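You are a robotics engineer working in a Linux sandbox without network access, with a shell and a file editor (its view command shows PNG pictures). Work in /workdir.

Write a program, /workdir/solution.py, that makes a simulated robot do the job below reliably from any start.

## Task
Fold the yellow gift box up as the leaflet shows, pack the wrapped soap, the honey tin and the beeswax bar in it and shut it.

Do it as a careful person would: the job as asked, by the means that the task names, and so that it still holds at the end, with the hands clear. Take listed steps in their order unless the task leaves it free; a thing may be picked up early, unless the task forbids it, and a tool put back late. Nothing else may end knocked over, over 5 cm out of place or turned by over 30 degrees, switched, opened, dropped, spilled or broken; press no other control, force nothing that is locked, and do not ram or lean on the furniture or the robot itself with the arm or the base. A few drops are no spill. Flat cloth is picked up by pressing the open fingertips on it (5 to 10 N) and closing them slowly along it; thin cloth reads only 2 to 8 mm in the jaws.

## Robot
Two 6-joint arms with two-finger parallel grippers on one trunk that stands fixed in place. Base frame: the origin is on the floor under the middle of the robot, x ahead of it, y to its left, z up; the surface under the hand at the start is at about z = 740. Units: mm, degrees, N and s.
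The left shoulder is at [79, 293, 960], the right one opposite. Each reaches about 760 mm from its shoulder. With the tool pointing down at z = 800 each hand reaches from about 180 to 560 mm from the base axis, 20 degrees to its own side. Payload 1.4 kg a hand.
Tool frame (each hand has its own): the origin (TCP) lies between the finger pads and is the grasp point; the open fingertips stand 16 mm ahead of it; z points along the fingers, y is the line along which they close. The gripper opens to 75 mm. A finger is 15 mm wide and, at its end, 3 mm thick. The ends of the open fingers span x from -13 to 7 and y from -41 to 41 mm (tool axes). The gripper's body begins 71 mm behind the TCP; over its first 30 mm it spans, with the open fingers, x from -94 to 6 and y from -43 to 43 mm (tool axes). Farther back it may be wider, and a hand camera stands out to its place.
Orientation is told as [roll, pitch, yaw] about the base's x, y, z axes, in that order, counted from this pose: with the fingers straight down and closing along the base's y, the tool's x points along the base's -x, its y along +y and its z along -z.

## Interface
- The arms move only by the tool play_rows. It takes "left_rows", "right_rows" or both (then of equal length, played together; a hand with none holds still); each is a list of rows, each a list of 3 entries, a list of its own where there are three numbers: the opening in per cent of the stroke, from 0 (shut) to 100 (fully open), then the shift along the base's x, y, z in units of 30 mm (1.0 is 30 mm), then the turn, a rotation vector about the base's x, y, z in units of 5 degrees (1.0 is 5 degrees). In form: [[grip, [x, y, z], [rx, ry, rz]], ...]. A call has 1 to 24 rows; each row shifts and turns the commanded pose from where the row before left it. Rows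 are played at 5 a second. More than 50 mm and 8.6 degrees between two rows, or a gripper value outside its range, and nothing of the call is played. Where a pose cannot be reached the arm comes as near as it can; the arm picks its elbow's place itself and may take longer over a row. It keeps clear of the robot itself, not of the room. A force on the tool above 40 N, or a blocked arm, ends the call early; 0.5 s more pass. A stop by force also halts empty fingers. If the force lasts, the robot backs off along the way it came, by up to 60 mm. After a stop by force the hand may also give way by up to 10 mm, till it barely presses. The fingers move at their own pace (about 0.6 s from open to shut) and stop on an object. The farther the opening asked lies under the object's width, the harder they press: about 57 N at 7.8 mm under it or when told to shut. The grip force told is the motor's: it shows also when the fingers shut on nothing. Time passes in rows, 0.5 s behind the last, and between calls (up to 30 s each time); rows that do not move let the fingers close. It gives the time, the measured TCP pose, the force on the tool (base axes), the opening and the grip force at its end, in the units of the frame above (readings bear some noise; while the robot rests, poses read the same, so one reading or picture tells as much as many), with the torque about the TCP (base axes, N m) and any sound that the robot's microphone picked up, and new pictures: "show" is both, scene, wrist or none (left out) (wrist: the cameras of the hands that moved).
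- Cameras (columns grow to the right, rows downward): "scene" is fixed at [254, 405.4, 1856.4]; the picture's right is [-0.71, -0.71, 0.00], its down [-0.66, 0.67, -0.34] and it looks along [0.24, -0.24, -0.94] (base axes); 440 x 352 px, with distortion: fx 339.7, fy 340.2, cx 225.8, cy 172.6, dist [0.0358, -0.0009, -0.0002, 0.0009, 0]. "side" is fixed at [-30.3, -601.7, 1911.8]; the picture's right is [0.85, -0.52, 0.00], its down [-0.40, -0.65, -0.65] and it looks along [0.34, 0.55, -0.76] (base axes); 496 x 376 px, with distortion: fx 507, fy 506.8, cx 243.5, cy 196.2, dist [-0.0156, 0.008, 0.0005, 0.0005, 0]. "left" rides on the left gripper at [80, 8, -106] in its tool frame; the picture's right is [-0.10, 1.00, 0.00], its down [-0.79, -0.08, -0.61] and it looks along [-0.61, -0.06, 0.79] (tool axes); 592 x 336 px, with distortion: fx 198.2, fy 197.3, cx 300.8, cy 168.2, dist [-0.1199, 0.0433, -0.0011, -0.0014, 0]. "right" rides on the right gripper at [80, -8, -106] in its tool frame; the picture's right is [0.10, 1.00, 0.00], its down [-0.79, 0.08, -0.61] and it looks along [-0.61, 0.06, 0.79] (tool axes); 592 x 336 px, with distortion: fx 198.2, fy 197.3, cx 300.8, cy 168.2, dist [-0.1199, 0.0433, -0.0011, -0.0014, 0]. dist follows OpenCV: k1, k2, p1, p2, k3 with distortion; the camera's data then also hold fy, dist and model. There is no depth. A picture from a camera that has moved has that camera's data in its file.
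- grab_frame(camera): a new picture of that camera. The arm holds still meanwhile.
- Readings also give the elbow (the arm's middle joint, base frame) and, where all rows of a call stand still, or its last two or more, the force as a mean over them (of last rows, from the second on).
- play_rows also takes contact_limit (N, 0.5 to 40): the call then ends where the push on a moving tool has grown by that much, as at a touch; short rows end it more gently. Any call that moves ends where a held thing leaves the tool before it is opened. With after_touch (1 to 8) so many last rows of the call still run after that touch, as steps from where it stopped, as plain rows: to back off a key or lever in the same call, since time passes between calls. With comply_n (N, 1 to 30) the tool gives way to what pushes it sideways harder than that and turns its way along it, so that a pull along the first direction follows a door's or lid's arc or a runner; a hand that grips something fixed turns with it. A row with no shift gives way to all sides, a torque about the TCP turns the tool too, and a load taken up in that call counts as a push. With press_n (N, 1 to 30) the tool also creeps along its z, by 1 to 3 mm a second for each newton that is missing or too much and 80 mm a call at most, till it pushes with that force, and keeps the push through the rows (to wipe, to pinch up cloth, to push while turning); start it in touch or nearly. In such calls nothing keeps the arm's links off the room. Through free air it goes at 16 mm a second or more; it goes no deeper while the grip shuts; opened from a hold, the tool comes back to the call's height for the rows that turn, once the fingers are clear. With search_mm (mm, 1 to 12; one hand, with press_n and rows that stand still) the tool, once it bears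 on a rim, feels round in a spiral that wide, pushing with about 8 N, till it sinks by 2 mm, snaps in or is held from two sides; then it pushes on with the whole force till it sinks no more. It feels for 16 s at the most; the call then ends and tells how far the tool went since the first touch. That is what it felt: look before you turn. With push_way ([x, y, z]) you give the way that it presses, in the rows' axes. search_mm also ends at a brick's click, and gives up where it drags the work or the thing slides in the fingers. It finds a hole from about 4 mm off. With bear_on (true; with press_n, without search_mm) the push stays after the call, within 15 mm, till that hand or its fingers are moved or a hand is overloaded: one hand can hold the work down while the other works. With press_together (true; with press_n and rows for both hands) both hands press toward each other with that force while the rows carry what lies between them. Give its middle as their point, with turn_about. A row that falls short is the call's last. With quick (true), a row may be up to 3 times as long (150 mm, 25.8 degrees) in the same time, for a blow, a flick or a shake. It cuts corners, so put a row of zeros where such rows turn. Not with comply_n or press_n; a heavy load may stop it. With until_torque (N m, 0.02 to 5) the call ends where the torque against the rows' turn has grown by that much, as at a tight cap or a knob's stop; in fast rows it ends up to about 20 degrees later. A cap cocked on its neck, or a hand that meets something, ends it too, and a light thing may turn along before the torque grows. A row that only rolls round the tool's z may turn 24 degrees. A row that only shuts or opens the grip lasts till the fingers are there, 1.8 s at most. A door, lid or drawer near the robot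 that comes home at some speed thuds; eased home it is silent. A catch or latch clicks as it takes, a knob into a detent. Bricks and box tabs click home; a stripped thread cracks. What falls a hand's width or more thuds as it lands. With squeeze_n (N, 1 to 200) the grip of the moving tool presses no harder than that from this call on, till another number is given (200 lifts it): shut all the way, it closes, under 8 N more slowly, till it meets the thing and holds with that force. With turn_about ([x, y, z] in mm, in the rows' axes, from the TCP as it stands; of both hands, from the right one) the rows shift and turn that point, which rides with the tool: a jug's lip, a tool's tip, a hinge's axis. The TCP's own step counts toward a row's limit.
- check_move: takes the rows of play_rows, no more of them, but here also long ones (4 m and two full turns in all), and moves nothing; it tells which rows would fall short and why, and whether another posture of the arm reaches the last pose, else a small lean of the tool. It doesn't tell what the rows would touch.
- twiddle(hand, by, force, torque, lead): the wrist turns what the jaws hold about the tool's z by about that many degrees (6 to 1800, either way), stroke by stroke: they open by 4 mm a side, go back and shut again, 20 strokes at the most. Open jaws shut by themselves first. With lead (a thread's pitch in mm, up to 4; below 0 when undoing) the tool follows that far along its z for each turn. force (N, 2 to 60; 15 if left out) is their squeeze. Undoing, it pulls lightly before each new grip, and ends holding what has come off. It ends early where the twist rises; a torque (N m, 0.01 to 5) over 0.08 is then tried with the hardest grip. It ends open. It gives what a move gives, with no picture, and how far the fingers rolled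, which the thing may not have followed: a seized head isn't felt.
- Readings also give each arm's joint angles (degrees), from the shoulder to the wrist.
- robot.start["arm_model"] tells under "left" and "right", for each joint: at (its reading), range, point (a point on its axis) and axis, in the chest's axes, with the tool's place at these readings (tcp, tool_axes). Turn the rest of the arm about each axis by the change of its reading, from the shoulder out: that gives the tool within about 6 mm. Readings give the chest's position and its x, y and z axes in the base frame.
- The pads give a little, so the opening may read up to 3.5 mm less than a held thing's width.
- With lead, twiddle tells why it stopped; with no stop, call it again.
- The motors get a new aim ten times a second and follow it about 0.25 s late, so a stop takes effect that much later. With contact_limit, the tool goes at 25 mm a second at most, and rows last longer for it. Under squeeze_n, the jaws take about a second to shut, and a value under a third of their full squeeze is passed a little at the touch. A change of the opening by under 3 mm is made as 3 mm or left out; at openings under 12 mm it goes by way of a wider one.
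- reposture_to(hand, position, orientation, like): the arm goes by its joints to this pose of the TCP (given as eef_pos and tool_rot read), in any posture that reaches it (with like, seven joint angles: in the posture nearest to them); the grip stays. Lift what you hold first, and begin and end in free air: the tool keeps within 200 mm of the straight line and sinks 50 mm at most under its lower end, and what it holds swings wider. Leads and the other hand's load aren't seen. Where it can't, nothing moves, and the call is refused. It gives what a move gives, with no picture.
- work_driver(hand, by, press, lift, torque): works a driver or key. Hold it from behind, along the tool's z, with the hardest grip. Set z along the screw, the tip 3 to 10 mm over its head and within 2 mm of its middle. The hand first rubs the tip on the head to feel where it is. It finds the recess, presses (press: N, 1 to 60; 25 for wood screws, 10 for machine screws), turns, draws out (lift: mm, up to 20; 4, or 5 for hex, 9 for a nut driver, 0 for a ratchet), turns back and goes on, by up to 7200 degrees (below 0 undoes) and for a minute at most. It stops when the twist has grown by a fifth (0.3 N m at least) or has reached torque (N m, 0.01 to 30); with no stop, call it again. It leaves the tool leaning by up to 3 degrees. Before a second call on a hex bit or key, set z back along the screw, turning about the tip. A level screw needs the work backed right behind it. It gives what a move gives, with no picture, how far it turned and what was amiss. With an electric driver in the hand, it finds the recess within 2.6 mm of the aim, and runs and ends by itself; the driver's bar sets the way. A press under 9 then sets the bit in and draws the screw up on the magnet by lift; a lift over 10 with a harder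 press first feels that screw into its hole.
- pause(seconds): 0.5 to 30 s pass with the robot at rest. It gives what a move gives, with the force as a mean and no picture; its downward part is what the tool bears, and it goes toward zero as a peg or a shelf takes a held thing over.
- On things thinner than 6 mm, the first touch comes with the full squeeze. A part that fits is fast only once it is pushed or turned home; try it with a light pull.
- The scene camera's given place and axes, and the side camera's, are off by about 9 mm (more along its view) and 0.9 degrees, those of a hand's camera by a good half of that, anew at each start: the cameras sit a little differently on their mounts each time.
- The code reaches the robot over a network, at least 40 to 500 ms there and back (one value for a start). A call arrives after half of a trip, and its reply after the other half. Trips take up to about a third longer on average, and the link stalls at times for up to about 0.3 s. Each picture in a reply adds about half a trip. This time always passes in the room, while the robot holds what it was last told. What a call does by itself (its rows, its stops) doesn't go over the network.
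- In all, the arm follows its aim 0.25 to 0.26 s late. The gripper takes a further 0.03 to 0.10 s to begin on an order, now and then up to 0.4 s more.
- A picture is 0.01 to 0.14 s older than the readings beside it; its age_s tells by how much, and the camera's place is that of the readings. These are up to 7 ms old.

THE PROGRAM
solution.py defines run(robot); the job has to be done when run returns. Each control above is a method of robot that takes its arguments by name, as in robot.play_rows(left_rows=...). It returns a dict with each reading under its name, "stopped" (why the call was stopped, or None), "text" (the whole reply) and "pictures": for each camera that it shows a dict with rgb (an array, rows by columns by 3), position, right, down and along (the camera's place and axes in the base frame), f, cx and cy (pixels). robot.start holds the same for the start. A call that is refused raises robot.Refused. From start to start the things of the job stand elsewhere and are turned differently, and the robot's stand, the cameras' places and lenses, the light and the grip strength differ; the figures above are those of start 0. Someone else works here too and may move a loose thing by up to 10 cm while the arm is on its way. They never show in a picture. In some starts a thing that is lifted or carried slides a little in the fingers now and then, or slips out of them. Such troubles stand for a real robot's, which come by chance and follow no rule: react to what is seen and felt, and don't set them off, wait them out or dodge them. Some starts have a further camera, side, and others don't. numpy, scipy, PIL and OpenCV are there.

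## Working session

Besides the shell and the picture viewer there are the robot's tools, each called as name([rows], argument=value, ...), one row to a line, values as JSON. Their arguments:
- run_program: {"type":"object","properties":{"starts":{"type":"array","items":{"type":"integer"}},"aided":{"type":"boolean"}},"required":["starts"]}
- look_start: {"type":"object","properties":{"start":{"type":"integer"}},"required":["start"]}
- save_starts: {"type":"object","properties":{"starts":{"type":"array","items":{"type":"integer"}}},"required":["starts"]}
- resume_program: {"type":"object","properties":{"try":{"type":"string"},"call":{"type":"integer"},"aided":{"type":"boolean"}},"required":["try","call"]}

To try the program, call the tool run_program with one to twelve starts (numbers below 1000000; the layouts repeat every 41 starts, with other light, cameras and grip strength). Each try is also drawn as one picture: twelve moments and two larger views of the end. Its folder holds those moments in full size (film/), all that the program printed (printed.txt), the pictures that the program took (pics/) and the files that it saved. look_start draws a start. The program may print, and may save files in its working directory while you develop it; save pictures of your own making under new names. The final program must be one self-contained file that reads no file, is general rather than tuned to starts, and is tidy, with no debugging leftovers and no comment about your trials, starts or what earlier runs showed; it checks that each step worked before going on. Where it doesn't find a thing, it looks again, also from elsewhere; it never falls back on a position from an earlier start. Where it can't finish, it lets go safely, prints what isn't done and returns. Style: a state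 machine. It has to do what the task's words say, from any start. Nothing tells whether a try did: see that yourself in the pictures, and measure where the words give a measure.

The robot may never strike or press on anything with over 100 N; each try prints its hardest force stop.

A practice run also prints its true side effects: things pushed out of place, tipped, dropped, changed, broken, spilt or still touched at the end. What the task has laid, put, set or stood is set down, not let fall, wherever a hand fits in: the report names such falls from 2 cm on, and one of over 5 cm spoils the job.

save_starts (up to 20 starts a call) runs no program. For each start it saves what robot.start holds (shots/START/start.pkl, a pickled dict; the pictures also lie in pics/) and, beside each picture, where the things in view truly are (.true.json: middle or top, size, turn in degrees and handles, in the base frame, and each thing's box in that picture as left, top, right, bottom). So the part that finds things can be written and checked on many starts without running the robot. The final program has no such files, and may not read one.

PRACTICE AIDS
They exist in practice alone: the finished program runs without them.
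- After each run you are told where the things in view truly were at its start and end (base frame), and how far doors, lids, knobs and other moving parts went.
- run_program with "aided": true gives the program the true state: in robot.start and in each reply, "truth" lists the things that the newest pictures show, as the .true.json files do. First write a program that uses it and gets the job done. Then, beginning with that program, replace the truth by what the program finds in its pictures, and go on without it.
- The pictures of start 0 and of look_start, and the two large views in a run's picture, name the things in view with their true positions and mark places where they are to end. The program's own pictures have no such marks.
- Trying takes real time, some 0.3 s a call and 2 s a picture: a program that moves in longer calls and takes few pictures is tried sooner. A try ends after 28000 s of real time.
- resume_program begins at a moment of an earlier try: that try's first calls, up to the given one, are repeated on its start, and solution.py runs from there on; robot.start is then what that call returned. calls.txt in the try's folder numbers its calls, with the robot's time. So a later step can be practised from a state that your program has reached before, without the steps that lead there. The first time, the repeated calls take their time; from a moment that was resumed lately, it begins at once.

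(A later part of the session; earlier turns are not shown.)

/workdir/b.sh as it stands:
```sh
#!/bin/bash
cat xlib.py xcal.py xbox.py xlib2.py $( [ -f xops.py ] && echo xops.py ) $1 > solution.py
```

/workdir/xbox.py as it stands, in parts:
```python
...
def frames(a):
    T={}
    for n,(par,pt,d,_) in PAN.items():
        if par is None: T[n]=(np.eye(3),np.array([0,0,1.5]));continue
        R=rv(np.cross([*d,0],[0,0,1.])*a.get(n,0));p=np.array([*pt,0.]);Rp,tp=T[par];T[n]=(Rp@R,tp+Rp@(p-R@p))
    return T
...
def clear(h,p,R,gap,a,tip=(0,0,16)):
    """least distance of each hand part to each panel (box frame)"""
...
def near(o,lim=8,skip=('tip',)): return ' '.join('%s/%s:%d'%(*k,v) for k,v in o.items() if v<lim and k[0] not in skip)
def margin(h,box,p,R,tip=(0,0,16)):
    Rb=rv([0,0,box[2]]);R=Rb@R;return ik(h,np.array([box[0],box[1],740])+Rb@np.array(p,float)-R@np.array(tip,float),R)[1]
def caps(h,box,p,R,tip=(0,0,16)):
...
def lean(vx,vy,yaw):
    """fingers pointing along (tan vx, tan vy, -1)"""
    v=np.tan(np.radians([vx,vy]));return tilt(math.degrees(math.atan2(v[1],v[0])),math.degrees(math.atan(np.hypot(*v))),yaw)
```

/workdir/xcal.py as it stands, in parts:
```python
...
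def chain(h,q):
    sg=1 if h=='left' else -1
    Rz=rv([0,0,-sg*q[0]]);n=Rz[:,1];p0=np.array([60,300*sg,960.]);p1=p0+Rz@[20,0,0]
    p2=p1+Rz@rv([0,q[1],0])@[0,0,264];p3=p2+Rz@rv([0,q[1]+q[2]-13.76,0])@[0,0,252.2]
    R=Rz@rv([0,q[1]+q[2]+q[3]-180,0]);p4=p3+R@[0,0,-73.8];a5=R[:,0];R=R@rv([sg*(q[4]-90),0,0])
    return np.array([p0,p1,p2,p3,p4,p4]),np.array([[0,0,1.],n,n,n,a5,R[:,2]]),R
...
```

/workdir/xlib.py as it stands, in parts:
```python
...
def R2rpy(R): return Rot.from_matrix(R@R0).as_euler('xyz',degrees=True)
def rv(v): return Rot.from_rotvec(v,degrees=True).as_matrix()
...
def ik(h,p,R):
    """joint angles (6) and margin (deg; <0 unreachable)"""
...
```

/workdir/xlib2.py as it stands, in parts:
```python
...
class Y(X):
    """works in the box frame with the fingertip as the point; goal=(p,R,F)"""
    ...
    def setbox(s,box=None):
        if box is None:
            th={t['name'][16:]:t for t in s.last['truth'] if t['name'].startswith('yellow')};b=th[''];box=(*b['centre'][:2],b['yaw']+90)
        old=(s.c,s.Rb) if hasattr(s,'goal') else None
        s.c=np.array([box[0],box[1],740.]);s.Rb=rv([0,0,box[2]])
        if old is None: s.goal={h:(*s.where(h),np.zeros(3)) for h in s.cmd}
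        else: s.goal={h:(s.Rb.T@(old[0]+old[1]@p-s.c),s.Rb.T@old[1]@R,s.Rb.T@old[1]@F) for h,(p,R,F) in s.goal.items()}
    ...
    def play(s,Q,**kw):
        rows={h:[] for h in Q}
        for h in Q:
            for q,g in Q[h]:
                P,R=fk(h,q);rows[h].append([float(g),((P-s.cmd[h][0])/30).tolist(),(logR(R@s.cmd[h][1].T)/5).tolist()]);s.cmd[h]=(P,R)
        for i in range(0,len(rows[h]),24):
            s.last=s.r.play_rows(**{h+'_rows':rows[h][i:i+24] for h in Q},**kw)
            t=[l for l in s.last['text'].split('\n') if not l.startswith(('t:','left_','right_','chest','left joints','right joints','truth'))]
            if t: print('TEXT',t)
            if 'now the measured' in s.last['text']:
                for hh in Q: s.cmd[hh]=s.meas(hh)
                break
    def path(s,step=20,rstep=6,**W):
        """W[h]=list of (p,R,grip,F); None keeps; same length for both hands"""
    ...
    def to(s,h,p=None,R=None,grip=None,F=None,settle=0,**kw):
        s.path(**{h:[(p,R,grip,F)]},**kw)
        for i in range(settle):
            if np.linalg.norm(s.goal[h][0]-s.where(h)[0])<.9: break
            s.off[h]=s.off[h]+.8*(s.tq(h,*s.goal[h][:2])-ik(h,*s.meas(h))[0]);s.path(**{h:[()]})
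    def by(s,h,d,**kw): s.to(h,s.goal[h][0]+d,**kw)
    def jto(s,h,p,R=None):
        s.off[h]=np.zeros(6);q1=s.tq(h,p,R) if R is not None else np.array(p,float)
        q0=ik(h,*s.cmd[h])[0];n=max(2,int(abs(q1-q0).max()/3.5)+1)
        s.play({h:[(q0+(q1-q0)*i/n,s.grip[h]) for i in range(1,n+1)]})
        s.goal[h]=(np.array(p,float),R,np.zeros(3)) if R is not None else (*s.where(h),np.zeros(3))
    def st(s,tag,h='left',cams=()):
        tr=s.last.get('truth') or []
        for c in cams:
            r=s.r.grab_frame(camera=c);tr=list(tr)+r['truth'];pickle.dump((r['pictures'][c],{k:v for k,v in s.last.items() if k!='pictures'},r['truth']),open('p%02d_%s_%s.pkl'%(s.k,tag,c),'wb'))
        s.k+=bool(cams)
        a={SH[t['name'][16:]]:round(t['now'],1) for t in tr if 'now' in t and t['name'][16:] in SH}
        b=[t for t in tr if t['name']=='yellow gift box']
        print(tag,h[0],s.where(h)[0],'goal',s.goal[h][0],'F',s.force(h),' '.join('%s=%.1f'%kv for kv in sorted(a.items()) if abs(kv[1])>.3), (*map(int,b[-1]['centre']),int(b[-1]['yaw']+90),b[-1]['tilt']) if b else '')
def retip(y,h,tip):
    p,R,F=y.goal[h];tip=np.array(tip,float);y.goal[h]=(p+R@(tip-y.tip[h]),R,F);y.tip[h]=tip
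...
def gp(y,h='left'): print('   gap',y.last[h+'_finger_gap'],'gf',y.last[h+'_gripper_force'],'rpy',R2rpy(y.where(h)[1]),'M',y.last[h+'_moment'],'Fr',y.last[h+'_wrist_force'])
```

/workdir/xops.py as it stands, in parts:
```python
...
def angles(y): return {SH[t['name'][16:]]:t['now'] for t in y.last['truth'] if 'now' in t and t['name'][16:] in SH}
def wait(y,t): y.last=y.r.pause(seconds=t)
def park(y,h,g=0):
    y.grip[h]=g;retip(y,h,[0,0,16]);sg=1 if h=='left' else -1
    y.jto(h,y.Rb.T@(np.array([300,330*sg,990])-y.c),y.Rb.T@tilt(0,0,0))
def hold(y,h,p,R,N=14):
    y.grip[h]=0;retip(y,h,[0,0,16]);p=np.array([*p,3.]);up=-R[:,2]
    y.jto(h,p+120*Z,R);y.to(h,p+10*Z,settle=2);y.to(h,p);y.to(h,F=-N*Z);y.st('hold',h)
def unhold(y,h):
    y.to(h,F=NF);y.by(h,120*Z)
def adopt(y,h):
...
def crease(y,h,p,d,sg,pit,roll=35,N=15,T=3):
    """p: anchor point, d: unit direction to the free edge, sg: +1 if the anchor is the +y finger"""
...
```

View /workdir/runs/019_start0/film.png

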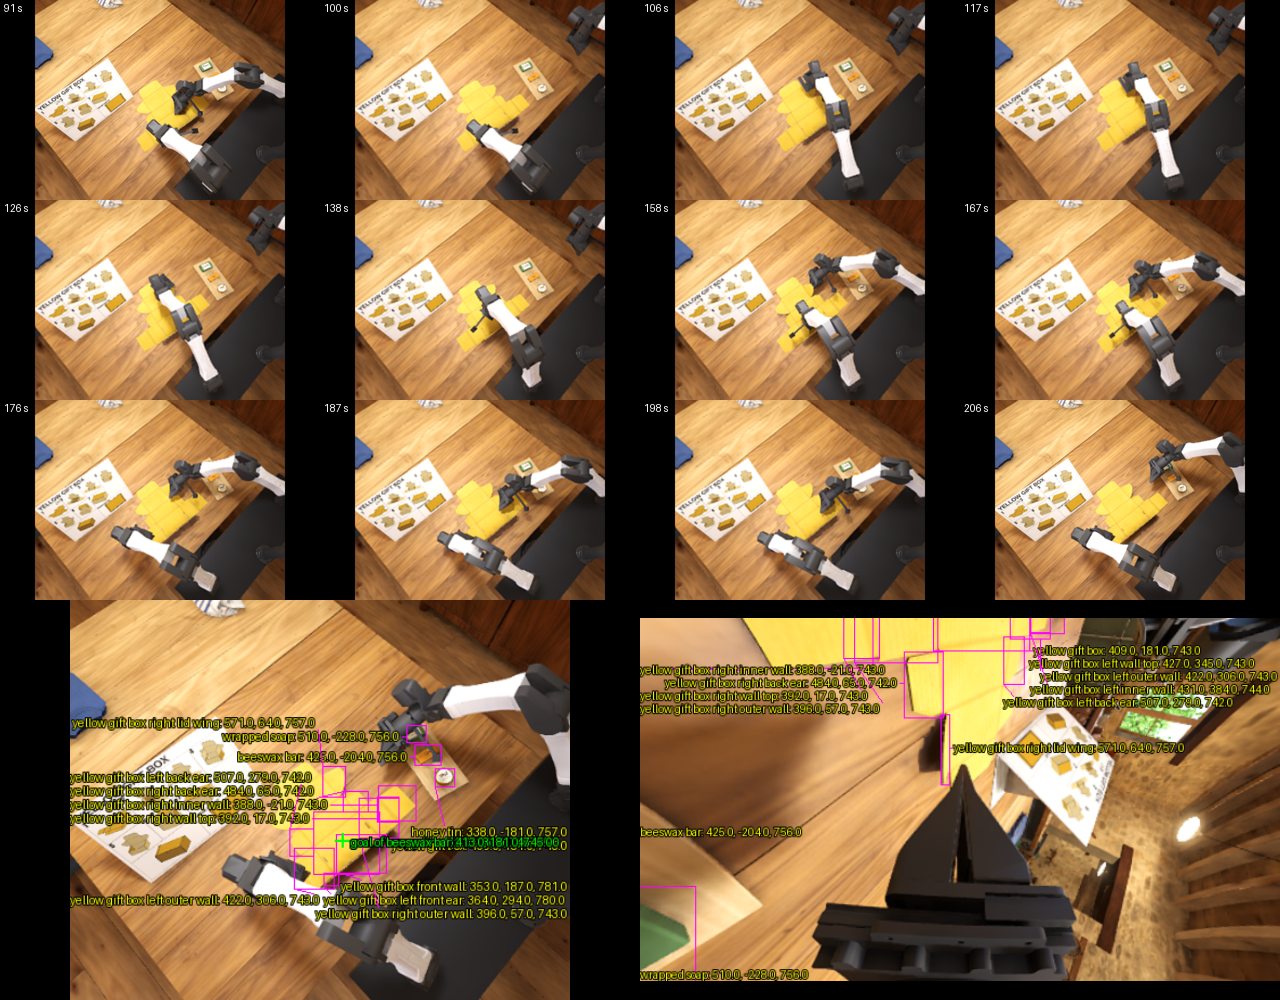

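```bash
cd /workdir; cat >> xbox.py <<'E'
def grasp(a,n,x,y,dx,dy,cam):
    """tool pose pinching panel n with the tips at (x,y), fingers pointing along (dx,dy) in the flat blank; cam=+-1 picks the camera side"""
    R,t=frames(a)[n];z=np.array([dx,dy,0.])/math.hypot(dx,dy);yy=np.array([0,0,1.*cam])
    return R@[x,y,0]+t,R@np.c_[np.cross(yy,z),yy,z]
def ud(a): return math.cos(math.radians(a)),math.sin(math.radians(a))
E
cat > o1.py <<'E'
for f in('xlib','xcal','xbox'): exec(open(f+'.py').read())
boxes=[(406,179,-9),(400,100,-10),(400,200,-30),(400,280,-20),(400,330,-25),(360,330,-25),(360,300,-10)]
W=[(5,27),(30,20),(60,10),(90,10),(115,10),(135,10)]
for be in(0,15,30):
    G=[grasp({'B':a,'RW':w},'RW',178,-92,*ud(90+be),1) for a,w in W]
    print(be,[[int(margin('right',b,*g)) for g in G] for b in boxes])
    for g,(a,w) in zip(G,W): print('    ',a,near(clear('right',*g,3,{'F':80,'B':a,'RW':w}),20,('tip','fing')))
E
python3 o1.py
```

```text
0 [[29, 42, 27, 7, -12, -249], [34, 35, 22, 0, -238, -238], [46, 28, 9, 0, -12, -21], [46, 46, 25, 12, 0, -9], [46, 46, 27, 18, 9, 2], [44, 40, 22, 15, 6, 0], [27, 53, 30, 15, 0, -10]]
     5 body/table:19
     30 
     60 
     90 
     115 cam/table:12 cam/RI:9
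     135 cam/table:-5 cam/RI:2
15 [[-35, 32, 37, 41, 14, -9], [-14, 29, 30, 38, 6, -230], [42, 53, 39, 31, 16, 1], [16, 48, 54, 42, 25, 10], [24, 48, 54, 46, 34, 22], [43, 60, 49, 43, 33, 21], [-24, 30, 51, 44, 25, 8]]
     5 body/table:18
     30 
     60 
     90 
     115 
     135 cam/table:19 cam/RI:16
30 [[-120, -39, 38, 58, 43, 14], [-101, -16, 34, 52, 28, 0], [28, 42, 57, 54, 49, 31], [-47, 10, 50, 72, 54, 36], [-28, 18, 47, 61, 63, 48], [7, 39, 59, 68, 59, 44], [-95, -31, 36, 69, 53, 31]]
     5 body/table:4
     30 
     60 
     90 
     115 
     135 
```

```bash
cd /workdir; cat >> xops.py <<'E'
def carry(y,h,to,cam=1,yy=30,t=0):
    y.setbox();y.grip[h]=45;retip(y,h,[0,0,16]);F=angles(y).get('F',80)
    p,R=grasp({'F':F+3},'F',-90,yy,*ud(t),cam)
    y.jto(h,p-110*R[:,2],R);y.to(h,p-45*R[:,2],settle=2);y.to(h,p);y.to(h,grip=0,squeeze_n=25);y.st('pinched',h);gp(y,h)
    g=y.goal[h];y.setbox(to);y.to(h,g[0]+Z,g[1],step=12,rstep=3,settle=2);y.st('carried',h)
    y.to(h,grip=45,squeeze_n=200);y.by(h,-110*R[:,2]);y.st('let',h,cams=[h]);y.setbox()
E
cat > e10.py <<'E'
def run(robot):
    y=Y(robot);y.setbox()
    park(y,'right')
    y.by('left',60*Z)
    carry(y,'left',(395,285,-25),-1)
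    crease(y,'left',(186,-71.5),(0,-1),1,22,36)
    print(angles(y))
    hold(y,'left',(-20,150),lean(10,-20,30),N=16);y.setbox()
    h='right';y.grip[h]=48;retip(y,h,[0,-18,16])
    G=lambda a,w:grasp({'B':a,'RW':w},'RW',178,-92,*ud(105),1)
    p,R=G(0,27);p[2]=6;u=R[:,2]*[1,1,0];u/=np.linalg.norm(u)
    y.jto(h,p-65*u-90*R[:,2],R);y.to(h,p-65*u,settle=2);y.st('before',h)
    y.to(h,p,settle=1);y.st('in',h)
    retip(y,h,[0,0,16]);y.to(h,*G(5,27),grip=0,squeeze_n=40);y.st('pinch',h);gp(y,h)
    for a,w in((30,20),(60,10),(90,10),(115,10),(135,10)):
        y.path(right=[G(a-10,w),G(a,w)]);y.st(str(a),h);y.to(h,settle=1);y.st(str(a),h)
    wait(y,8);y.st('135',h);gp(y,h);y.off[h]*=0
    y.path(right=[G(a,10) for a in(120,100,80)]);y.st('back',h)
    y.to(h,grip=48,squeeze_n=200);y.by(h,-80*y.goal[h][1][:,2]);y.st('back',h,cams=[h])
    unhold(y,'left');y.st('end',cams=['left'])
E
./b.sh e10.py; cat > o1.py <<'E'
for f in('xlib','xcal','xbox'): exec(open(f+'.py').read())
for c in(1,-1): 
    g=grasp({'F':83},'F',-90,30,1,0,c);print(R2rpy(g[1]),[margin('left',b,*g) for b in((406,179,-9),(395,285,-25))])
print(margin('left',(395,285,-25),[-20,150,3],lean(10,-20,30)),[near(clear('left',[-20,150,3],lean(10,-20,30),0,{'F':80,'B':a}),12) for a in(100,110,120,135)])
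E
python3 o1.py
```

```text
[  7.   0. -90.] [np.float64(43.59823908350516), np.float64(1.9573514557725247)]
[-7.  0. 90.] [np.float64(29.735546143162793), np.float64(49.59097492240424)]
26.538190681109597 ['', '', 'body/LW:6', '']
```

resume_program(try="017_start0", call=47, aided=true)

```text
start 0: the program crashed; ended at 198 s after 61 calls; force stops 0; side effects: gift box left side is still touched; picture: runs/020_start0/film.png
truly, at the start (base frame, mm): yellow gift box middle [371.0, 201.0, 741.0], turned -100.0 degrees; wrapped soap middle [510.0, -228.0, 756.0], turned -108.0 degrees; yellow gift box inside top [375.0, 200.0, 743.0], turned -100.0 degrees; honey tin middle [338.0, -181.0, 757.0], turned -105.0 degrees; beeswax bar middle [425.0, -204.0, 756.0], turned -101.0 degrees; goods board middle [425.0, -204.0, 744.0], turned -105.0 degrees; yellow gift box front wall middle [284.0, 216.0, 741.0], turned to 0.0 degrees (shut 90.0, open 0.0); yellow gift box back wall middle [458.0, 186.0, 741.0], turned to -0.0 degrees (shut 90.0, open 0.0); yellow gift box right outer wall middle [349.0, 78.0, 741.0], turned to -0.0 degrees (shut 90.0, open 0.0); yellow gift box right front ear middle [267.0, 110.0, 741.0], turned to -0.0 degrees (shut 90.0, open 0.0); yellow gift box right back ear middle [437.0, 80.0, 741.0], turned to 0.0 degrees (shut 90.0, open 0.0); yellow gift box left front ear middle [304.0, 322.0, 741.0], turned to -0.0 degrees (shut 90.0, open 0.0); yellow gift box left outer wall middle [392.0, 324.0, 741.0], turned to -0.0 degrees (shut 90.0, open 0.0); yellow gift box right wall top middle [342.0, 39.0, 741.0], turned to 0.0 degrees (shut 90.0, open 0.0); yellow gift box left back ear middle [474.0, 292.0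, 741.0], turned to 0.0 degrees (shut 90.0, open 0.0); yellow gift box left wall top middle [399.0, 363.0, 741.0], turned to 0.0 degrees (shut 90.0, open 0.0)
truly, at the end (base frame, mm): yellow gift box middle [416.0, 284.0, 742.0], turned -107.0 degrees; wrapped soap middle [510.0, -228.0, 756.0], turned -108.0 degrees; yellow gift box inside top [420.0, 283.0, 743.0], turned -107.0 degrees; honey tin middle [338.0, -181.0, 757.0], turned -105.0 degrees; beeswax bar middle [425.0, -204.0, 756.0], turned -101.0 degrees; yellow gift box left wall top middle [465.0, 442.0, 741.0], turned to 0.3 degrees (shut 90.0, open 0.0); yellow gift box left outer wall middle [453.0, 404.0, 741.0], turned to -0.0 degrees (shut 90.0, open 0.0); yellow gift box left inner wall middle [477.0, 479.0, 742.0], turned to 0.0 degrees (shut 90.0, open 0.0); yellow gift box left front ear middle [393.0, 405.0, 776.0], turned to -1.4 degrees (shut 90.0, open 0.0); yellow gift box right front ear middle [328.0, 199.0, 776.0], turned to -1.4 degrees (shut 90.0, open 0.0); yellow gift box left back ear middle [531.0, 361.0, 742.0], turned to 0.1 degrees (shut 90.0, open 0.0); yellow gift box right outer wall middle [378.0, 165.0, 742.0], turned to -0.0 degrees (shut 90.0, open 0.0); yellow gift box front wall middle [361.0, 302.0, 777.0], turned to 79.5 degrees (shut 90.0, open 0.0); yellow gift box right wall top middle [366.0, 127.0, 742.0], turned to -0.0 degrees (shut 90.0, open 0.0); yellow gift box right inner wall middle [355.0, 90.0, 742.0], turned to 0.0 degrees (shut 90.0, open 0.0); yellow gift box right back ear middle [466.0, 156.0, 742.0], turned to 0.1 degrees (shut 90.0, open 0.0)
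truly, parts that move: yellow gift box front wall turns from 90 (shut) to 0 (open) degrees: 0 at the start, 0 to 82.8 on the way, 79.5 at the end; yellow gift box back wall turns from 90 (shut) to 0 (open) degrees: -0 at the start, -0 to 0.2 on the way, -0 at the end; yellow gift box right outer wall turns from 90 (shut) to 0 (open) degrees: -0 at the start, -0 to -0 on the way, -0 at the end; yellow gift box right front ear turns from 90 (shut) to 0 (open) degrees: -0 at the start, -1.4 to -0 on the way, -1.4 at the end; yellow gift box right back ear turns from 90 (shut) to 0 (open) degrees: 0 at the start, 0 to 0.1 on the way, 0.1 at the end; yellow gift box left front ear turns from 90 (shut) to 0 (open) degrees: -0 at the start, -1.4 to -0 on the way, -1.4 at the end; yellow gift box left outer wall turns from 90 (shut) to 0 (open) degrees: -0 at the start, -0 to -0 on the way, -0 at the end; yellow gift box right wall top turns from 90 (shut) to 0 (open) degrees: 0 at the start, 0 to 0 on the way, -0 at the end
7, 0)
30 r [158.6 -90.7  66.4] goal [158.5 -91.1  69.2] F [-0.1 -0.6  0.1] LFe=-1.4 RW=2.2 (416, 284, 742, -17, 0)
60 r [112.2 -93.1 111.2] goal [112.5 -91.8 112.4] F [ 0.3  1.7 -0.6] LFe=-1.4 RFe=-1.4 RW=2.2 (416, 284, 742, -17, 0)
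60 r [112.1 -92.2 112.5] goal [112.5 -91.8 112.4] F [ 0.3  1.6 -0.9] LFe=-1.4 RFe=-1.4 RW=2.2 (416, 284, 742, -17, 0)
90 r [ 48.8 -92.3 128.9] goal [ 48.9 -91.8 128. ] F [-0.3 -2.9  1.4] F=79.5 LFe=-1.4 RFe=-1.4 (416, 284, 742, -17, 0)
90 r [ 48.5 -92.3 128.5] goal [ 48.9 -91.8 128. ] F [-0.3 -3.   1.4] F=79.5 LFe=-1.4 RFe=-1.4 (416, 284, 742, -17, 0)
115 r [ -4.6 -92.9 120.8] goal [ -4.3 -91.8 115. ] F [-0.1 -0.6  0.7] F=79.5 LFe=-1.4 RFe=-1.4 (416, 284, 742, -17, 0)
115 r [ -3.  -93.2 115. ] goal [ -4.3 -91.8 115. ] F [-0.1  0.1  0.1] F=79.5 LFe=-1.4 RFe=-1.4 (416, 284, 742, -17, 0)
TEXT ["right hand out of reach, approached as far as the arm can: row 4 (row 4: the arm would meet the robot's body; short by 11.0 mm and 5.0 degrees)"]
135 r [-29.3 -92.2  99. ] goal [-39.8 -91.8  89.1] F [ -3.7 -14.3   7.8] F=79.5 LFe=-1.4 RFe=-1.4 (416, 284, 742, -17, 0)
TEXT ["right hand out of reach, approached as far as the arm can: row 1 (row 1: the arm would meet the robot's body; short by 12.0 mm and 5.0 degrees)"]
135 r [-29.5 -92.3  98.6] goal [-39.8 -91.8  89.1] F [ -6.5 -25.3  13.7] F=79.5 LFe=-1.4 RFe=-1.4 (416, 284, 742, -17, 0)
135 r [-29.7 -92.2  98.5] goal [-39.8 -91.8  89.1] F [ -6.5 -25.2  13.6] F=79.5 LFe=-1.4 RFe=-1.4 (416, 284, 742, -17, 0)
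   gap 0.0 gf 0.0 rpy [-81.4 -51.3 156.2] M [-0.04, 0.02, 0.02] Fr [-0.4, -0.6, 0.4]
Traceback (most recent call last):
  File "solution.py", line 302, in run
    y.path(right=[G(a,10) for a in(120,100,80)]);y.st('back',h)
    ~~~~~~^^^^^^^^^^^^^^^^^^^^^^^^^^^^^^^^^^^^^^
  File "solution.py", line 224, in path
    s.play(Q,**kw)
    ~~~~~~^^^^^^^^
  File "solution.py", line 203, in play
    s.last=s.r.play_rows(**{h+'_rows':rows[h][i:i+24] for h in Q},**kw)
           ~~~~~~~~~~~~~^^^^^^^^^^^^^^^^^^^^^^^^^^^^^^^^^^^^^^^^^^^^^^^
Refused: row 1 steps farther than a row can; nothing moved
```

```bash
cd /workdir; head -24 runs/020_start0/printed.txt | cut -c1-220; cat runs/020_start0/calls.txt | sed -n 47,90p | tr '\n' ';'
```

```text
pinched l [-57.   30.7  39.2] goal [-56.4  30.   39.7] F [-0.6  0.1  0.6] F=82.8 LFe=-1.4 RFe=-1.4 (407, 179, 742, -9, 0)
   gap 2.2 gf 57.7 rpy [-7.6 -0.1 90.1] M [0.0, -0.01, 0.0] Fr [-1.4, 0.3, 0.6]
carried l [-56.8  30.4  40.3] goal [-56.4  30.   40.7] F [ 0.1 -0.2  0.1] F=82.7 LFe=-1.4 RFe=-1.4 (395, 286, 743, -25, 1)
let l [-71.5  27.4 145.9] goal [-70.4  30.  149.8] F [-1.   0.4  4.1] F=79.7 LFe=-1.4 RFe=-1.4 (395, 286, 742, -25, 0)
down l [ 185.1 -109.8   -1.9] goal [ 186.  -110.5    1.5] F [  0.3  -0.  -14.8] RFe=-1.4 (395, 286, 742, -25, 0)
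   gap 74.7 gf 0.1 rpy [  2.3 -21.6  -0.9] M [-0.17, 0.27, -0.01] Fr [3.0, -0.3, 15.9]
   gap 74.7 gf 0.1 rpy [  1.7 -21.6  -0.8] M [0.28, -0.01, -0.07] Fr [1.1, -0.9, 15.0]
   gap 68.2 gf 6.9 rpy [  1.8 -21.5  -0.7] M [0.39, -0.14, 0.02] Fr [-2.5, 0.8, 14.4]
   gap 68.2 gf 6.9 rpy [  1.8 -21.5  -0.7] M [0.37, -0.12, 0.03] Fr [-1.7, 0.0, 14.8]
start l [184.3 -73.2  -1.2] goal [185.1 -74.2  -0.6] F [  0.1  -0.6 -15.1] RFe=-1.4 RW=5.1 (395, 285, 742, -25, 0)
   gap 68.2 gf 6.4 rpy [ -3.1 -21.5   1.4] M [0.62, -0.27, 0.08] Fr [-4.4, 0.6, 15.4]
rolled l [185.6 -69.8  -3.9] goal [185.1 -74.2  -0.6] F [ -0.6  -0.2 -12.9] RFe=-1.4 RW=1.7 (395, 286, 742, -25, 0)
   gap 56.1 gf 0.2 rpy [-34.  -18.2  12. ] M [0.29, -0.14, 0.02] Fr [-1.9, -0.5, 14.3]
creased l [143.6 -49.9  90.9] goal [144.6 -50.4  93.8] F [-0.6 -0.2  1.7] RFe=-1.4 RW=1.7 (395, 286, 742, -25, 0)
{'RW': 1.7, 'RBe': 0.1, 'Lid': 0.0, 'B': -0.0, 'Tk': 0.1, 'RO': 0.0, 'RT': -0.0, 'RI': -0.0, 'LW': 0.1, 'RFe': -1.4, 'LBe': 0.1}
hold l [-19.7 151.7   0.3] goal [-20. 150.   3.] F [ -0.1   0.3 -15.3] F=79.6 LFe=-1.4 RFe=-1.4 (395, 286, 742, -25, 0)
before r [ 197.  -152.     4.7] goal [ 196.7 -152.6    6. ] F [-0.1  0.9  0.1] F=79.6 LFe=-1.4 RW=1.8 (395, 286, 742, -25, 0)
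in r [174.6 -93.4   3. ] goal [178.  -90.4   6. ] F [ 0.5  3.1 -0.8] LFe=-1.4 RW=1.3 (415, 284, 742, -18, 0)
pinch r [178.2 -89.4  12.3] goal [176.9 -90.4  19.3] F [0.1 0.9 0.1] LFe=-1.4 RW=2.2 (416, 284, 742, -17, 0)
   gap 0.0 gf 0.1 rpy [62.2  2.1 12.7] M [0.01, -0.02, -0.07] Fr [-5.3, -2.9, 1.0]
30 r [161.2 -88.2  64.9] goal [158.5 -91.1  69.2] F [0.  0.4 0.1] LFe=-1.4 RW=2.2 (416, 284, 742, -17, 0)
30 r [158.6 -90.7  66.4] goal [158.5 -91.1  69.2] F [-0.1 -0.6  0.1] LFe=-1.4 RW=2.2 (416, 284, 742, -17, 0)
60 r [112.2 -93.1 111.2] goal [112.5 -91.8 112.4] F [ 0.3  1.7 -0.6] LFe=-1.4 RFe=-1.4 RW=2.2 (416, 284, 742, -17, 0)
60 r [112.1 -92.2 112.5] goal [112.5 -91.8 112.4] F [ 0.3  1.6 -0.9] LFe=-1.4 RFe=-1.4 RW=2.2 (416, 284, 742, -17, 0)
47 93.2 s play_rows;48 94.1 s reposture_to;49 95.0 s reposture_to;50 99.8 s play_rows;51 101.0 s play_rows;52 103.5 s play_rows;53 105.0 s play_rows;54 106.0 s play_rows;55 107.3 s play_rows;56 109.4 s play_rows;57 112.1 s play_rows;58 113.0 s play_rows;59 113.9 s play_rows;60 115.0 s play_rows;61 116.9 s play_rows;62 117.1 s grab_frame;63 120.7 s play_rows;64 122.4 s play_rows;65 123.3 s play_rows;66 124.2 s play_rows;67 125.1 s play_rows;68 127.0 s play_rows;69 127.9 s play_rows;70 133.6 s play_rows;71 134.5 s play_rows;72 136.0 s play_rows;73 138.4 s play_rows;74 142.1 s pause;75 143.2 s play_rows;76 145.1 s play_rows;77 146.4 s play_rows;78 148.4 s play_rows;79 151.9 s play_rows;80 153.8 s play_rows;81 154.7 s play_rows;82 155.6 s play_rows;83 156.5 s play_rows;84 158.6 s play_rows;85 164.1 s play_rows;86 165.2 s play_rows;87 166.9 s play_rows;88 167.8 s play_rows;89 168.8 s play_rows;90 170.2 s play_rows;
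```

```bash
cd /workdir; cat > o2.py <<'E'
for f in('xlib','xcal','xbox'): exec(open(f+'.py').read())
b=(395,286,-25)
for a in(115,128,135):
    p,R=grasp({'B':a,'RW':10},'RW',178,-92,*ud(105),1)
    Rb=rv([0,0,b[2]]);R=Rb@R;P=np.array([b[0],b[1],740])+Rb@p-R@[0,0,16]
    q=ik('right',P,R)[0];J,A,_=chain('right',q);print(a,q,P,R[:,2]*100,'\n',J[2:5],A[4]*100)
E
python3 o2.py
```

```text
115 [ 66.7  44.9 115.2 -60.3 106.8 -22.1] [342.1 192.6 857.7] [ 63.9  75.2 -16.4] 
 [[ 141.7 -110.5 1146.9]
 [ 197.    17.7  936.9]
 [ 225.8   84.5  924.3]] [ 6.8 15.7 98.5]
128 [ 71.9  52.  113.3 -69.  113.8 -35. ] [319.8 203.  841.2] [ 66.6  73.9 -10.1] 
 [[ 131.   -83.3 1122.5]
 [ 168.4   30.9  900.8]
 [ 191.3  100.6  892.7]] [ 3.4 10.5 99.4]
135 [ 74.2  56.7 111.3 -73.9 116.7 -42.4] [309.3 207.9 830.1] [67.5 73.5 -6.4] 
 [[ 125.7  -68.4 1104.8]
 [ 155.6   37.   877.6]
 [ 175.7  107.8  872.3]] [ 2.   6.9 99.7]
```

```bash
cd /workdir; python3 - <<'E'
import cv2,glob
fs=sorted(glob.glob('runs/020_start0/film/*'));print(fs)
im=cv2.imread('start0/pics/000_side.png');cv2.imwrite('v/m.png',cv2.resize(im,None,fx=2,fy=2,interpolation=cv2.INTER_CUBIC))
E
```

```text
['runs/020_start0/film/00_91s.png', 'runs/020_start0/film/01_100s.png', 'runs/020_start0/film/02_105s.png', 'runs/020_start0/film/03_121s.png', 'runs/020_start0/film/04_128s.png', 'runs/020_start0/film/05_136s.png', 'runs/020_start0/film/06_143s.png', 'runs/020_start0/film/07_152s.png', 'runs/020_start0/film/08_164s.png', 'runs/020_start0/film/09_184s.png', 'runs/020_start0/film/10_198s.png', 'runs/020_start0/film/11_198s.png']
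```

View /workdir/v/m.png

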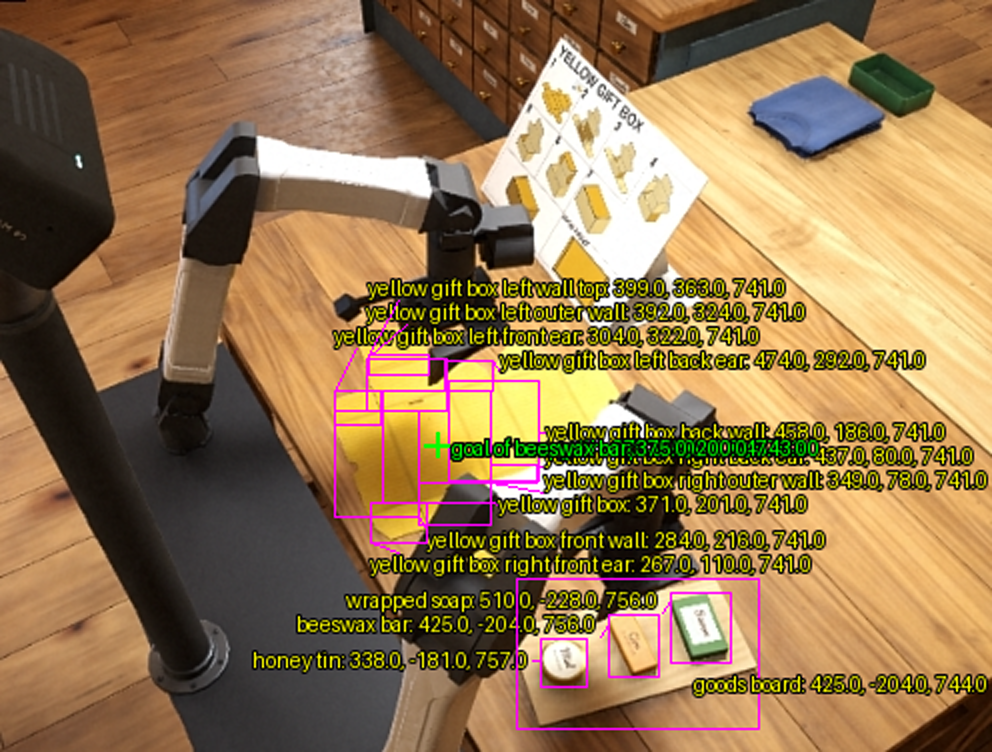

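```bash
cd /workdir
python3 - <<'E'
s=open('xbox.py').read()
s=s.replace("""R=Rb@R;return ik(h,np.array([box[0],box[1],740])+Rb@np.array(p,float)-R@np.array(tip,float),R)[1]""","""R=Rb@R;q,m=ik(h,np.array([box[0],box[1],740])+Rb@np.array(p,float)-R@np.array(tip,float),R)
    return min(m,*[math.hypot(max(J[0]-140,0),max(J[2]-890,0))-40 for J in chain(h,q)[0][3:5]])""")
open('xbox.py','w').write(s)
s=open('xops.py').read()
i=s.index('def carry')
s=s[:i]+'''def pinchF(y,h,cam=1,yy=30,t=0,r=40,dF=3):
    y.setbox();y.grip[h]=45;retip(y,h,[0,0,16]);F=angles(y).get('F',80)
    p,R=grasp({'F':F+dF},'F',-51.5-r,yy,*ud(t),cam)
    y.jto(h,p-110*R[:,2],R);y.to(h,p-45*R[:,2],settle=2);y.to(h,p);y.to(h,grip=0,squeeze_n=40);y.st('pinched',h);gp(y,h)
    return p,R
def carry(y,h,to):
    g=y.goal[h];y.setbox(to);y.to(h,g[0]+Z,g[1],step=12,rstep=3,settle=2);y.st('carried',h)
def letgo(y,h,d=110,g=45,cams=()):
    y.to(h,F=NF);y.to(h,grip=g,squeeze_n=200);y.by(h,-d*y.goal[h][1][:,2]);y.st('let',h,cams=cams);y.setbox()
def about(p,R,c,v): r=rv(v);return np.array(c)+r@(p-c),r@R
'''
open('xops.py','w').write(s)
s=open('xlib2.py').read()
s=s.replace("if 'now the measured' in s.last['text']:","if 'now the measured' in s.last['text'] or 'out of reach' in s.last['text']:")
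open('xlib2.py','w').write(s)
E
cat > o1.py <<'E'
for f in('xlib','xcal','xbox'): exec(open(f+'.py').read())
boxes=[(425,285,-25),(400,285,-25),(400,300,-35),(450,300,-35),(400,200,-30)]
W=[(5,27),(30,15),(60,0),(90,0),(115,0),(135,0)]
for be in(15,22,30):
    G=[grasp({'B':a,'RW':w},'RW',178,-92,*ud(90+be),1) for a,w in W]
    print(be,[[int(margin('right',b,*g)) for g in G] for b in boxes])
E
python3 o1.py
cat > e10.py <<'E'
def run(robot):
    y=Y(robot);y.setbox()
    park(y,'right')
    y.by('left',60*Z)
    p0,R0_=pinchF(y,'left',-1)
    carry(y,'left',(410,290,-32))
    y.to('left',*about(p0,R0_,[0,88,0],[-8,0,0]));y.st('rolled',cams=['left'])
    h='right';y.grip[h]=54;retip(y,h,[0,-20,16])
    G=lambda a,w:grasp({'B':a,'RW':w},'RW',178,-92,*ud(108),1)
    p,R=G(0,27);p[2]=6;u=R[:,2]*[1,1,0];u/=np.linalg.norm(u)
    y.jto(h,p-65*u-90*R[:,2],R);y.to(h,p-65*u,settle=2);y.st('before',h,cams=[h])
    y.to(h,p,settle=1);y.st('in',h,cams=[h])
    y.to('left',p0,R0_);letgo(y,'left')
    hold(y,'left',(-20,150),lean(10,-20,30),N=16);y.setbox()
    retip(y,h,[0,0,16]);y.to(h,*G(5,27),grip=0,squeeze_n=40);y.st('pinch',h);gp(y,h)
    for a,w in((30,15),(60,0),(90,0),(115,0),(135,0)):
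        y.path(right=[G(a-10,w),G(a,w)]);y.st(str(a),h);y.to(h,settle=1);y.st(str(a),h)
    wait(y,8);y.st('135',h);gp(y,h);y.off[h]*=0
    y.path(right=[G(a,0) for a in(120,100,80)]);y.st('back',h)
    letgo(y,h,80,cams=[h])
    unhold(y,'left');y.st('end',cams=['left'])
E
./b.sh e10.py
```

```text
15 [[23, 50, 48, 45, 36, 19], [37, 51, 44, 42, 34, 0], [45, 45, 36, 41, 39, -16], [43, 53, 43, 46, 42, 18], [42, 46, 33, 32, 23, -13]]
22 [[-11, 39, 49, 59, 49, 24], [21, 45, 50, 56, 47, 9], [47, 55, 50, 55, 53, -8], [32, 53, 57, 60, 55, 27], [35, 43, 48, 47, 38, 2]]
30 [[-34, 20, 47, 67, 64, 38], [-11, 35, 48, 72, 62, 16], [38, 50, 61, 71, 62, 0], [10, 41, 56, 63, 62, 40], [28, 37, 46, 55, 50, 6]]
```

```bash
cd /workdir; sed -i 's/(410,290,-32)/(430,290,-30)/; s/ud(108)/ud(110)/' e10.py; ./b.sh e10.py
```

```text
(no output)
```

resume_program(try="017_start0", call=47, aided=true)

```text
start 0: the program crashed; ended at 133 s after 26 calls; force stops 0; side effects: gift box right dust is still touched; picture: runs/021_start0/film.png
truly, at the start (base frame, mm): yellow gift box middle [371.0, 201.0, 741.0], turned -100.0 degrees; wrapped soap middle [510.0, -228.0, 756.0], turned -108.0 degrees; yellow gift box inside top [375.0, 200.0, 743.0], turned -100.0 degrees; honey tin middle [338.0, -181.0, 757.0], turned -105.0 degrees; beeswax bar middle [425.0, -204.0, 756.0], turned -101.0 degrees; goods board middle [425.0, -204.0, 744.0], turned -105.0 degrees; yellow gift box front wall middle [284.0, 216.0, 741.0], turned to 0.0 degrees (shut 90.0, open 0.0); yellow gift box back wall middle [458.0, 186.0, 741.0], turned to -0.0 degrees (shut 90.0, open 0.0); yellow gift box right outer wall middle [349.0, 78.0, 741.0], turned to -0.0 degrees (shut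 90.0, open 0.0); yellow gift box right front ear middle [267.0, 110.0, 741.0], turned to -0.0 degrees (shut 90.0, open 0.0); yellow gift box right back ear middle [437.0, 80.0, 741.0], turned to 0.0 degrees (shut 90.0, open 0.0); yellow gift box left front ear middle [304.0, 322.0, 741.0], turned to -0.0 degrees (shut 90.0, open 0.0); yellow gift box left outer wall middle [392.0, 324.0, 741.0], turned to -0.0 degrees (shut 90.0, open 0.0); yellow gift box right wall top middle [342.0, 39.0, 741.0], turned to 0.0 degrees (shut 90.0, open 0.0); yellow gift box left back ear middle [474.0, 292.0, 741.0], turned to 0.0 degrees (shut 90.0, open 0.0); yellow gift box left wall top middle [399.0, 363.0, 741.0], turned to 0.0 degrees (shut 90.0, open 0.0)
truly, at the end (base frame, mm): yellow gift box middle [432.0, 293.0, 747.0], turned -120.0 degrees; wrapped soap middle [510.0, -228.0, 756.0], turned -108.0 degrees; yellow gift box inside top [435.0, 291.0, 748.0], turned -120.0 degrees; honey tin middle [338.0, -181.0, 757.0], turned -105.0 degrees; beeswax bar middle [425.0, -204.0, 756.0], turned -101.0 degrees; yellow gift box right lid wing middle [530.0, 117.0, 764.0], turned to 3.6 degrees (shut 90.0, open 0.0); yellow gift box right back ear middle [453.0, 156.0, 755.0], turned to 0.1 degrees (shut 90.0, open 0.0); yellow gift box lid middle [583.0, 206.0, 761.0], turned to 0.1 degrees (shut 90.0, open 0.0); yellow gift box tuck flap middle [654.0, 166.0, 768.0], turned to -0.0 degrees (shut 90.0, open 0.0); yellow gift box front wall middle [379.0, 323.0, 778.0], turned to 79.5 degrees (shut 90.0, open 0.0); yellow gift box back wall middle [508.0, 249.0, 754.0], turned to 0.9 degrees (shut 90.0, open 0.0); yellow gift box left front ear middle [433.0, 417.0,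 775.0], turned to -1.4 degrees (shut 90.0, open 0.0); yellow gift box right front ear middle [326.0, 230.0, 779.0], turned to -1.4 degrees (shut 90.0, open 0.0); yellow gift box right outer wall middle [370.0, 184.0, 749.0], turned to 0.1 degrees (shut 90.0, open 0.0); yellow gift box right wall top middle [350.0, 150.0, 750.0], turned to 0.0 degrees (shut 90.0, open 0.0); yellow gift box left outer wall middle [494.0, 401.0, 745.0], turned to 1.0 degrees (shut 90.0, open 0.0)
truly, parts that move: yellow gift box front wall turns from 90 (shut) to 0 (open) degrees: 0 at the start, 0 to 86.9 on the way, 79.5 at the end; yellow gift box back wall turns from 90 (shut) to 0 (open) degrees: -0 at the start, -0.3 to 0.9 on the way, 0.9 at the end; yellow gift box right outer wall turns from 90 (shut) to 0 (open) degrees: -0 at the start, -0 to 0.1 on the way, 0.1 at the end; yellow gift box right front ear turns from 90 (shut) to 0 (open) degrees: -0 at the start, -1.4 to -0 on the way, -1.4 at the end; yellow gift box right back ear turns from 90 (shut) to 0 (open) degrees: 0 at the start, 0 to 0.1 on the way, 0.1 at the end; yellow gift box left front ear turns from 90 (shut) to 0 (open) degrees: -0 at the start, -1.4 to -0 on the way, -1.4 at the end; yellow gift box left outer wall turns from 90 (shut) to 0 (open) degrees: -0 at the start, -0 to 2.8 on the way, 1 at the end; yellow gift box right wall top turns from 90 (shut) to 0 (open) degrees: 0 at the start, 0 to 0 on the way, 0 at the end
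pinched l [-57.2  30.5  40.4] goal [-56.6  30.   41.2] F [-0.3  0.1  0.2] F=82.6 LFe=-1.4 RFe=-1.4 (407, 179, 742, -9, 0)
   gap 2.2 gf 35.7 rpy [-7.5 -0.1 90. ] M [-0.05, -0.03, -0.02] Fr [-1.1, 0.5, -0.3]
carried l [-55.8  30.8  41.2] goal [-56.6  30.   42.2] F [-0.4  0.   0.7] F=82.6 LFe=-1.4 RFe=-1.4 (431, 290, 742, -30, 0)
rolled l [-56.1  38.4  52.5] goal [-56.6  36.3  48.8] F [ 0.1 -0.2  0.4] F=82.8 LBe=1.4 LFe=-1.4 LI=1.1 LO=2.8 LT=3.0 RFe=-1.4 (433, 293, 757, -30, 7)
before r [ 204.5 -149.5    6.8] goal [ 202.6 -150.5    6. ] F [-0.4  0.9 -0.3] F=82.8 LBe=1.4 LFe=-1.3 LO=2.8 LT=2.9 RFe=-1.4 (433, 293, 757, -30, 7)
in r [178.3 -87.9   7.6] goal [178.  -90.4   6. ] F [-0.2 -0.2 -0.5] F=82.8 LBe=1.4 LFe=-1.3 LO=2.7 LT=2.9 RFe=-1.4 (433, 294, 757, -30, 7)
let l [-71.   29.1 146.5] goal [-70.6  30.  150.3] F [-1.   0.2  2.3] B=0.9 F=79.5 LFe=-1.4 LO=1.0 LW=1.4 RFe=-1.4 RW=3.6 (432, 293, 747, -30, 4)
Traceback (most recent call last):
  File "solution.py", line 303, in run
    hold(y,'left',(-20,150),lean(10,-20,30),N=16);y.setbox()
    ~~~~^^^^^^^^^^^^^^^^^^^^^^^^^^^^^^^^^^^^^^^^^
  File "solution.py", line 257, in hold
    y.jto(h,p+120*Z,R);y.to(h,p+10*Z,settle=2);y.to(h,p);y.to(h,F=-N*Z);y.st('hold',h)
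    ~~~~~^^^^^^^^^^^^^
  File "solution.py", line 233, in jto
    s.off[h]=np.zeros(6);q1=s.tq(h,p,R) if R is not None else np.array(p,float)
                            ~~~~^^^^^^^
  File "solution.py", line 196, in tq
    if m<0 or ik(h,*fk(h,q))[1]<0: raise RuntimeError('UNREACH %s %s %s'%(h,p,q))
                                   ^^^^^^^^^^^^^^^^^^^^^^^^^^^^^^^^^^^^^^^^^^^^^^
RuntimeError: UNREACH left [-20. 150. 123.] [-24.2  73.9  13.8 101.1  69.  -23.1]
```

```bash
cd /workdir; cat > o1.py <<'E'
for f in('xlib','xcal','xbox'): exec(open(f+'.py').read())
b=(430,290,-30)
for p in([-20,152,3],[10,152,3],[-35,152,3]):
  for L in((20,-15,30),(20,-15,60),(30,-20,60),(25,-20,90),(15,-10,70)):
    R=lean(*L);print(p,L,[int(margin('left',b,p-d*R[:,2],R)) for d in(0,70)],[near(clear('left',p,R,0,{'F':80,'B':a}),12) for a in(100,110,120,135)])
E
python3 o1.py
```

```text
[-20, 152, 3] (20, -15, 30) [33, 20] ['', '', 'body/LW:9', 'body/LW:1']
[-20, 152, 3] (20, -15, 60) [32, 19] ['', '', '', '']
[-20, 152, 3] (30, -20, 60) [35, 21] ['fing/LO:11 fing/LT:11 fing/LI:11', 'fing/LO:11 fing/LT:11 fing/LI:11', 'fing/LO:11 fing/LT:11 fing/LI:11', 'fing/LO:11 fing/LT:11 fing/LI:11']
[-20, 152, 3] (25, -20, 90) [30, 16] ['fing/table:11 fing/LO:11 fing/LT:9 fing/LI:8', 'fing/table:11 fing/LO:11 fing/LT:9 fing/LI:8', 'fing/table:11 fing/LO:11 fing/LT:9 fing/LI:8', 'fing/table:11 fing/LO:11 fing/LT:9 fing/LI:8']
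[-20, 152, 3] (15, -10, 70) [34, 23] ['', '', 'body/LW:6', 'cam/Lid:1 cam/Tk:3 cam/LW:10']
[10, 152, 3] (20, -15, 30) [29, 17] ['', 'body/LW:7', 'body/LW:0', '']
[10, 152, 3] (20, -15, 60) [26, 16] ['', 'body/LW:10', '', 'cam/LW:7']
[10, 152, 3] (30, -20, 60) [31, 20] ['fing/LO:11 fing/LT:11 fing/LI:11', 'fing/LO:11 fing/LT:11 fing/LI:11', 'fing/LO:11 fing/LT:11 fing/LI:11', 'fing/LO:11 fing/LT:11 fing/LI:11']
[10, 152, 3] (25, -20, 90) [27, 14] ['fing/table:11 fing/LO:11 fing/LT:9 fing/LI:8', 'fing/table:11 fing/LO:11 fing/LT:9 fing/LI:8', 'fing/table:11 fing/LO:11 fing/LT:9 fing/LI:8 cam/LW:4', 'fing/table:11 fing/LO:11 fing/LT:9 fing/LI:8']
[10, 152, 3] (15, -10, 70) [30, 19] ['', 'body/LW:11', 'cam/LW:8', 'cam/Lid:7 cam/LW:3']
[-35, 152, 3] (20, -15, 30) [34, 22] ['', '', '', 'body/LW:1']
[-35, 152, 3] (20, -15, 60) [33, 20] ['', '', '', 'body/LW:10']
[-35, 152, 3] (30, -20, 60) [35, 21] ['fing/LO:11 fing/LT:11 fing/LI:11', 'fing/LO:11 fing/LT:11 fing/LI:11', 'fing/LO:11 fing/LT:11 fing/LI:11', 'fing/LO:11 fing/LT:11 fing/LI:11']
[-35, 152, 3] (25, -20, 90) [30, 17] ['fing/table:11 fing/LO:11 fing/LT:9 fing/LI:8', 'fing/table:11 fing/LO:11 fing/LT:9 fing/LI:8', 'fing/table:11 fing/LO:11 fing/LT:9 fing/LI:8', 'fing/table:11 fing/LO:11 fing/LT:9 fing/LI:8']
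[-35, 152, 3] (15, -10, 70) [36, 24] ['', '', 'body/LW:11', 'body/LW:9 cam/Tk:7']
```

```bash
cd /workdir; sed -i 's/lean(10,-20,30)/lean(24,-16,58)/' e10.py; sed -i 's/y.jto(h,p+120\*Z,R);y.to(h,p+10\*Z,settle=2)/y.jto(h,p+80*up,R);y.to(h,p+10*Z,settle=2)/; s/y.to(h,F=NF);y.by(h,120\*Z)/y.to(h,F=NF);y.by(h,-80*y.goal[h][1][:,2])/' xops.py; ./b.sh e10.py
```

```text
(no output)
```

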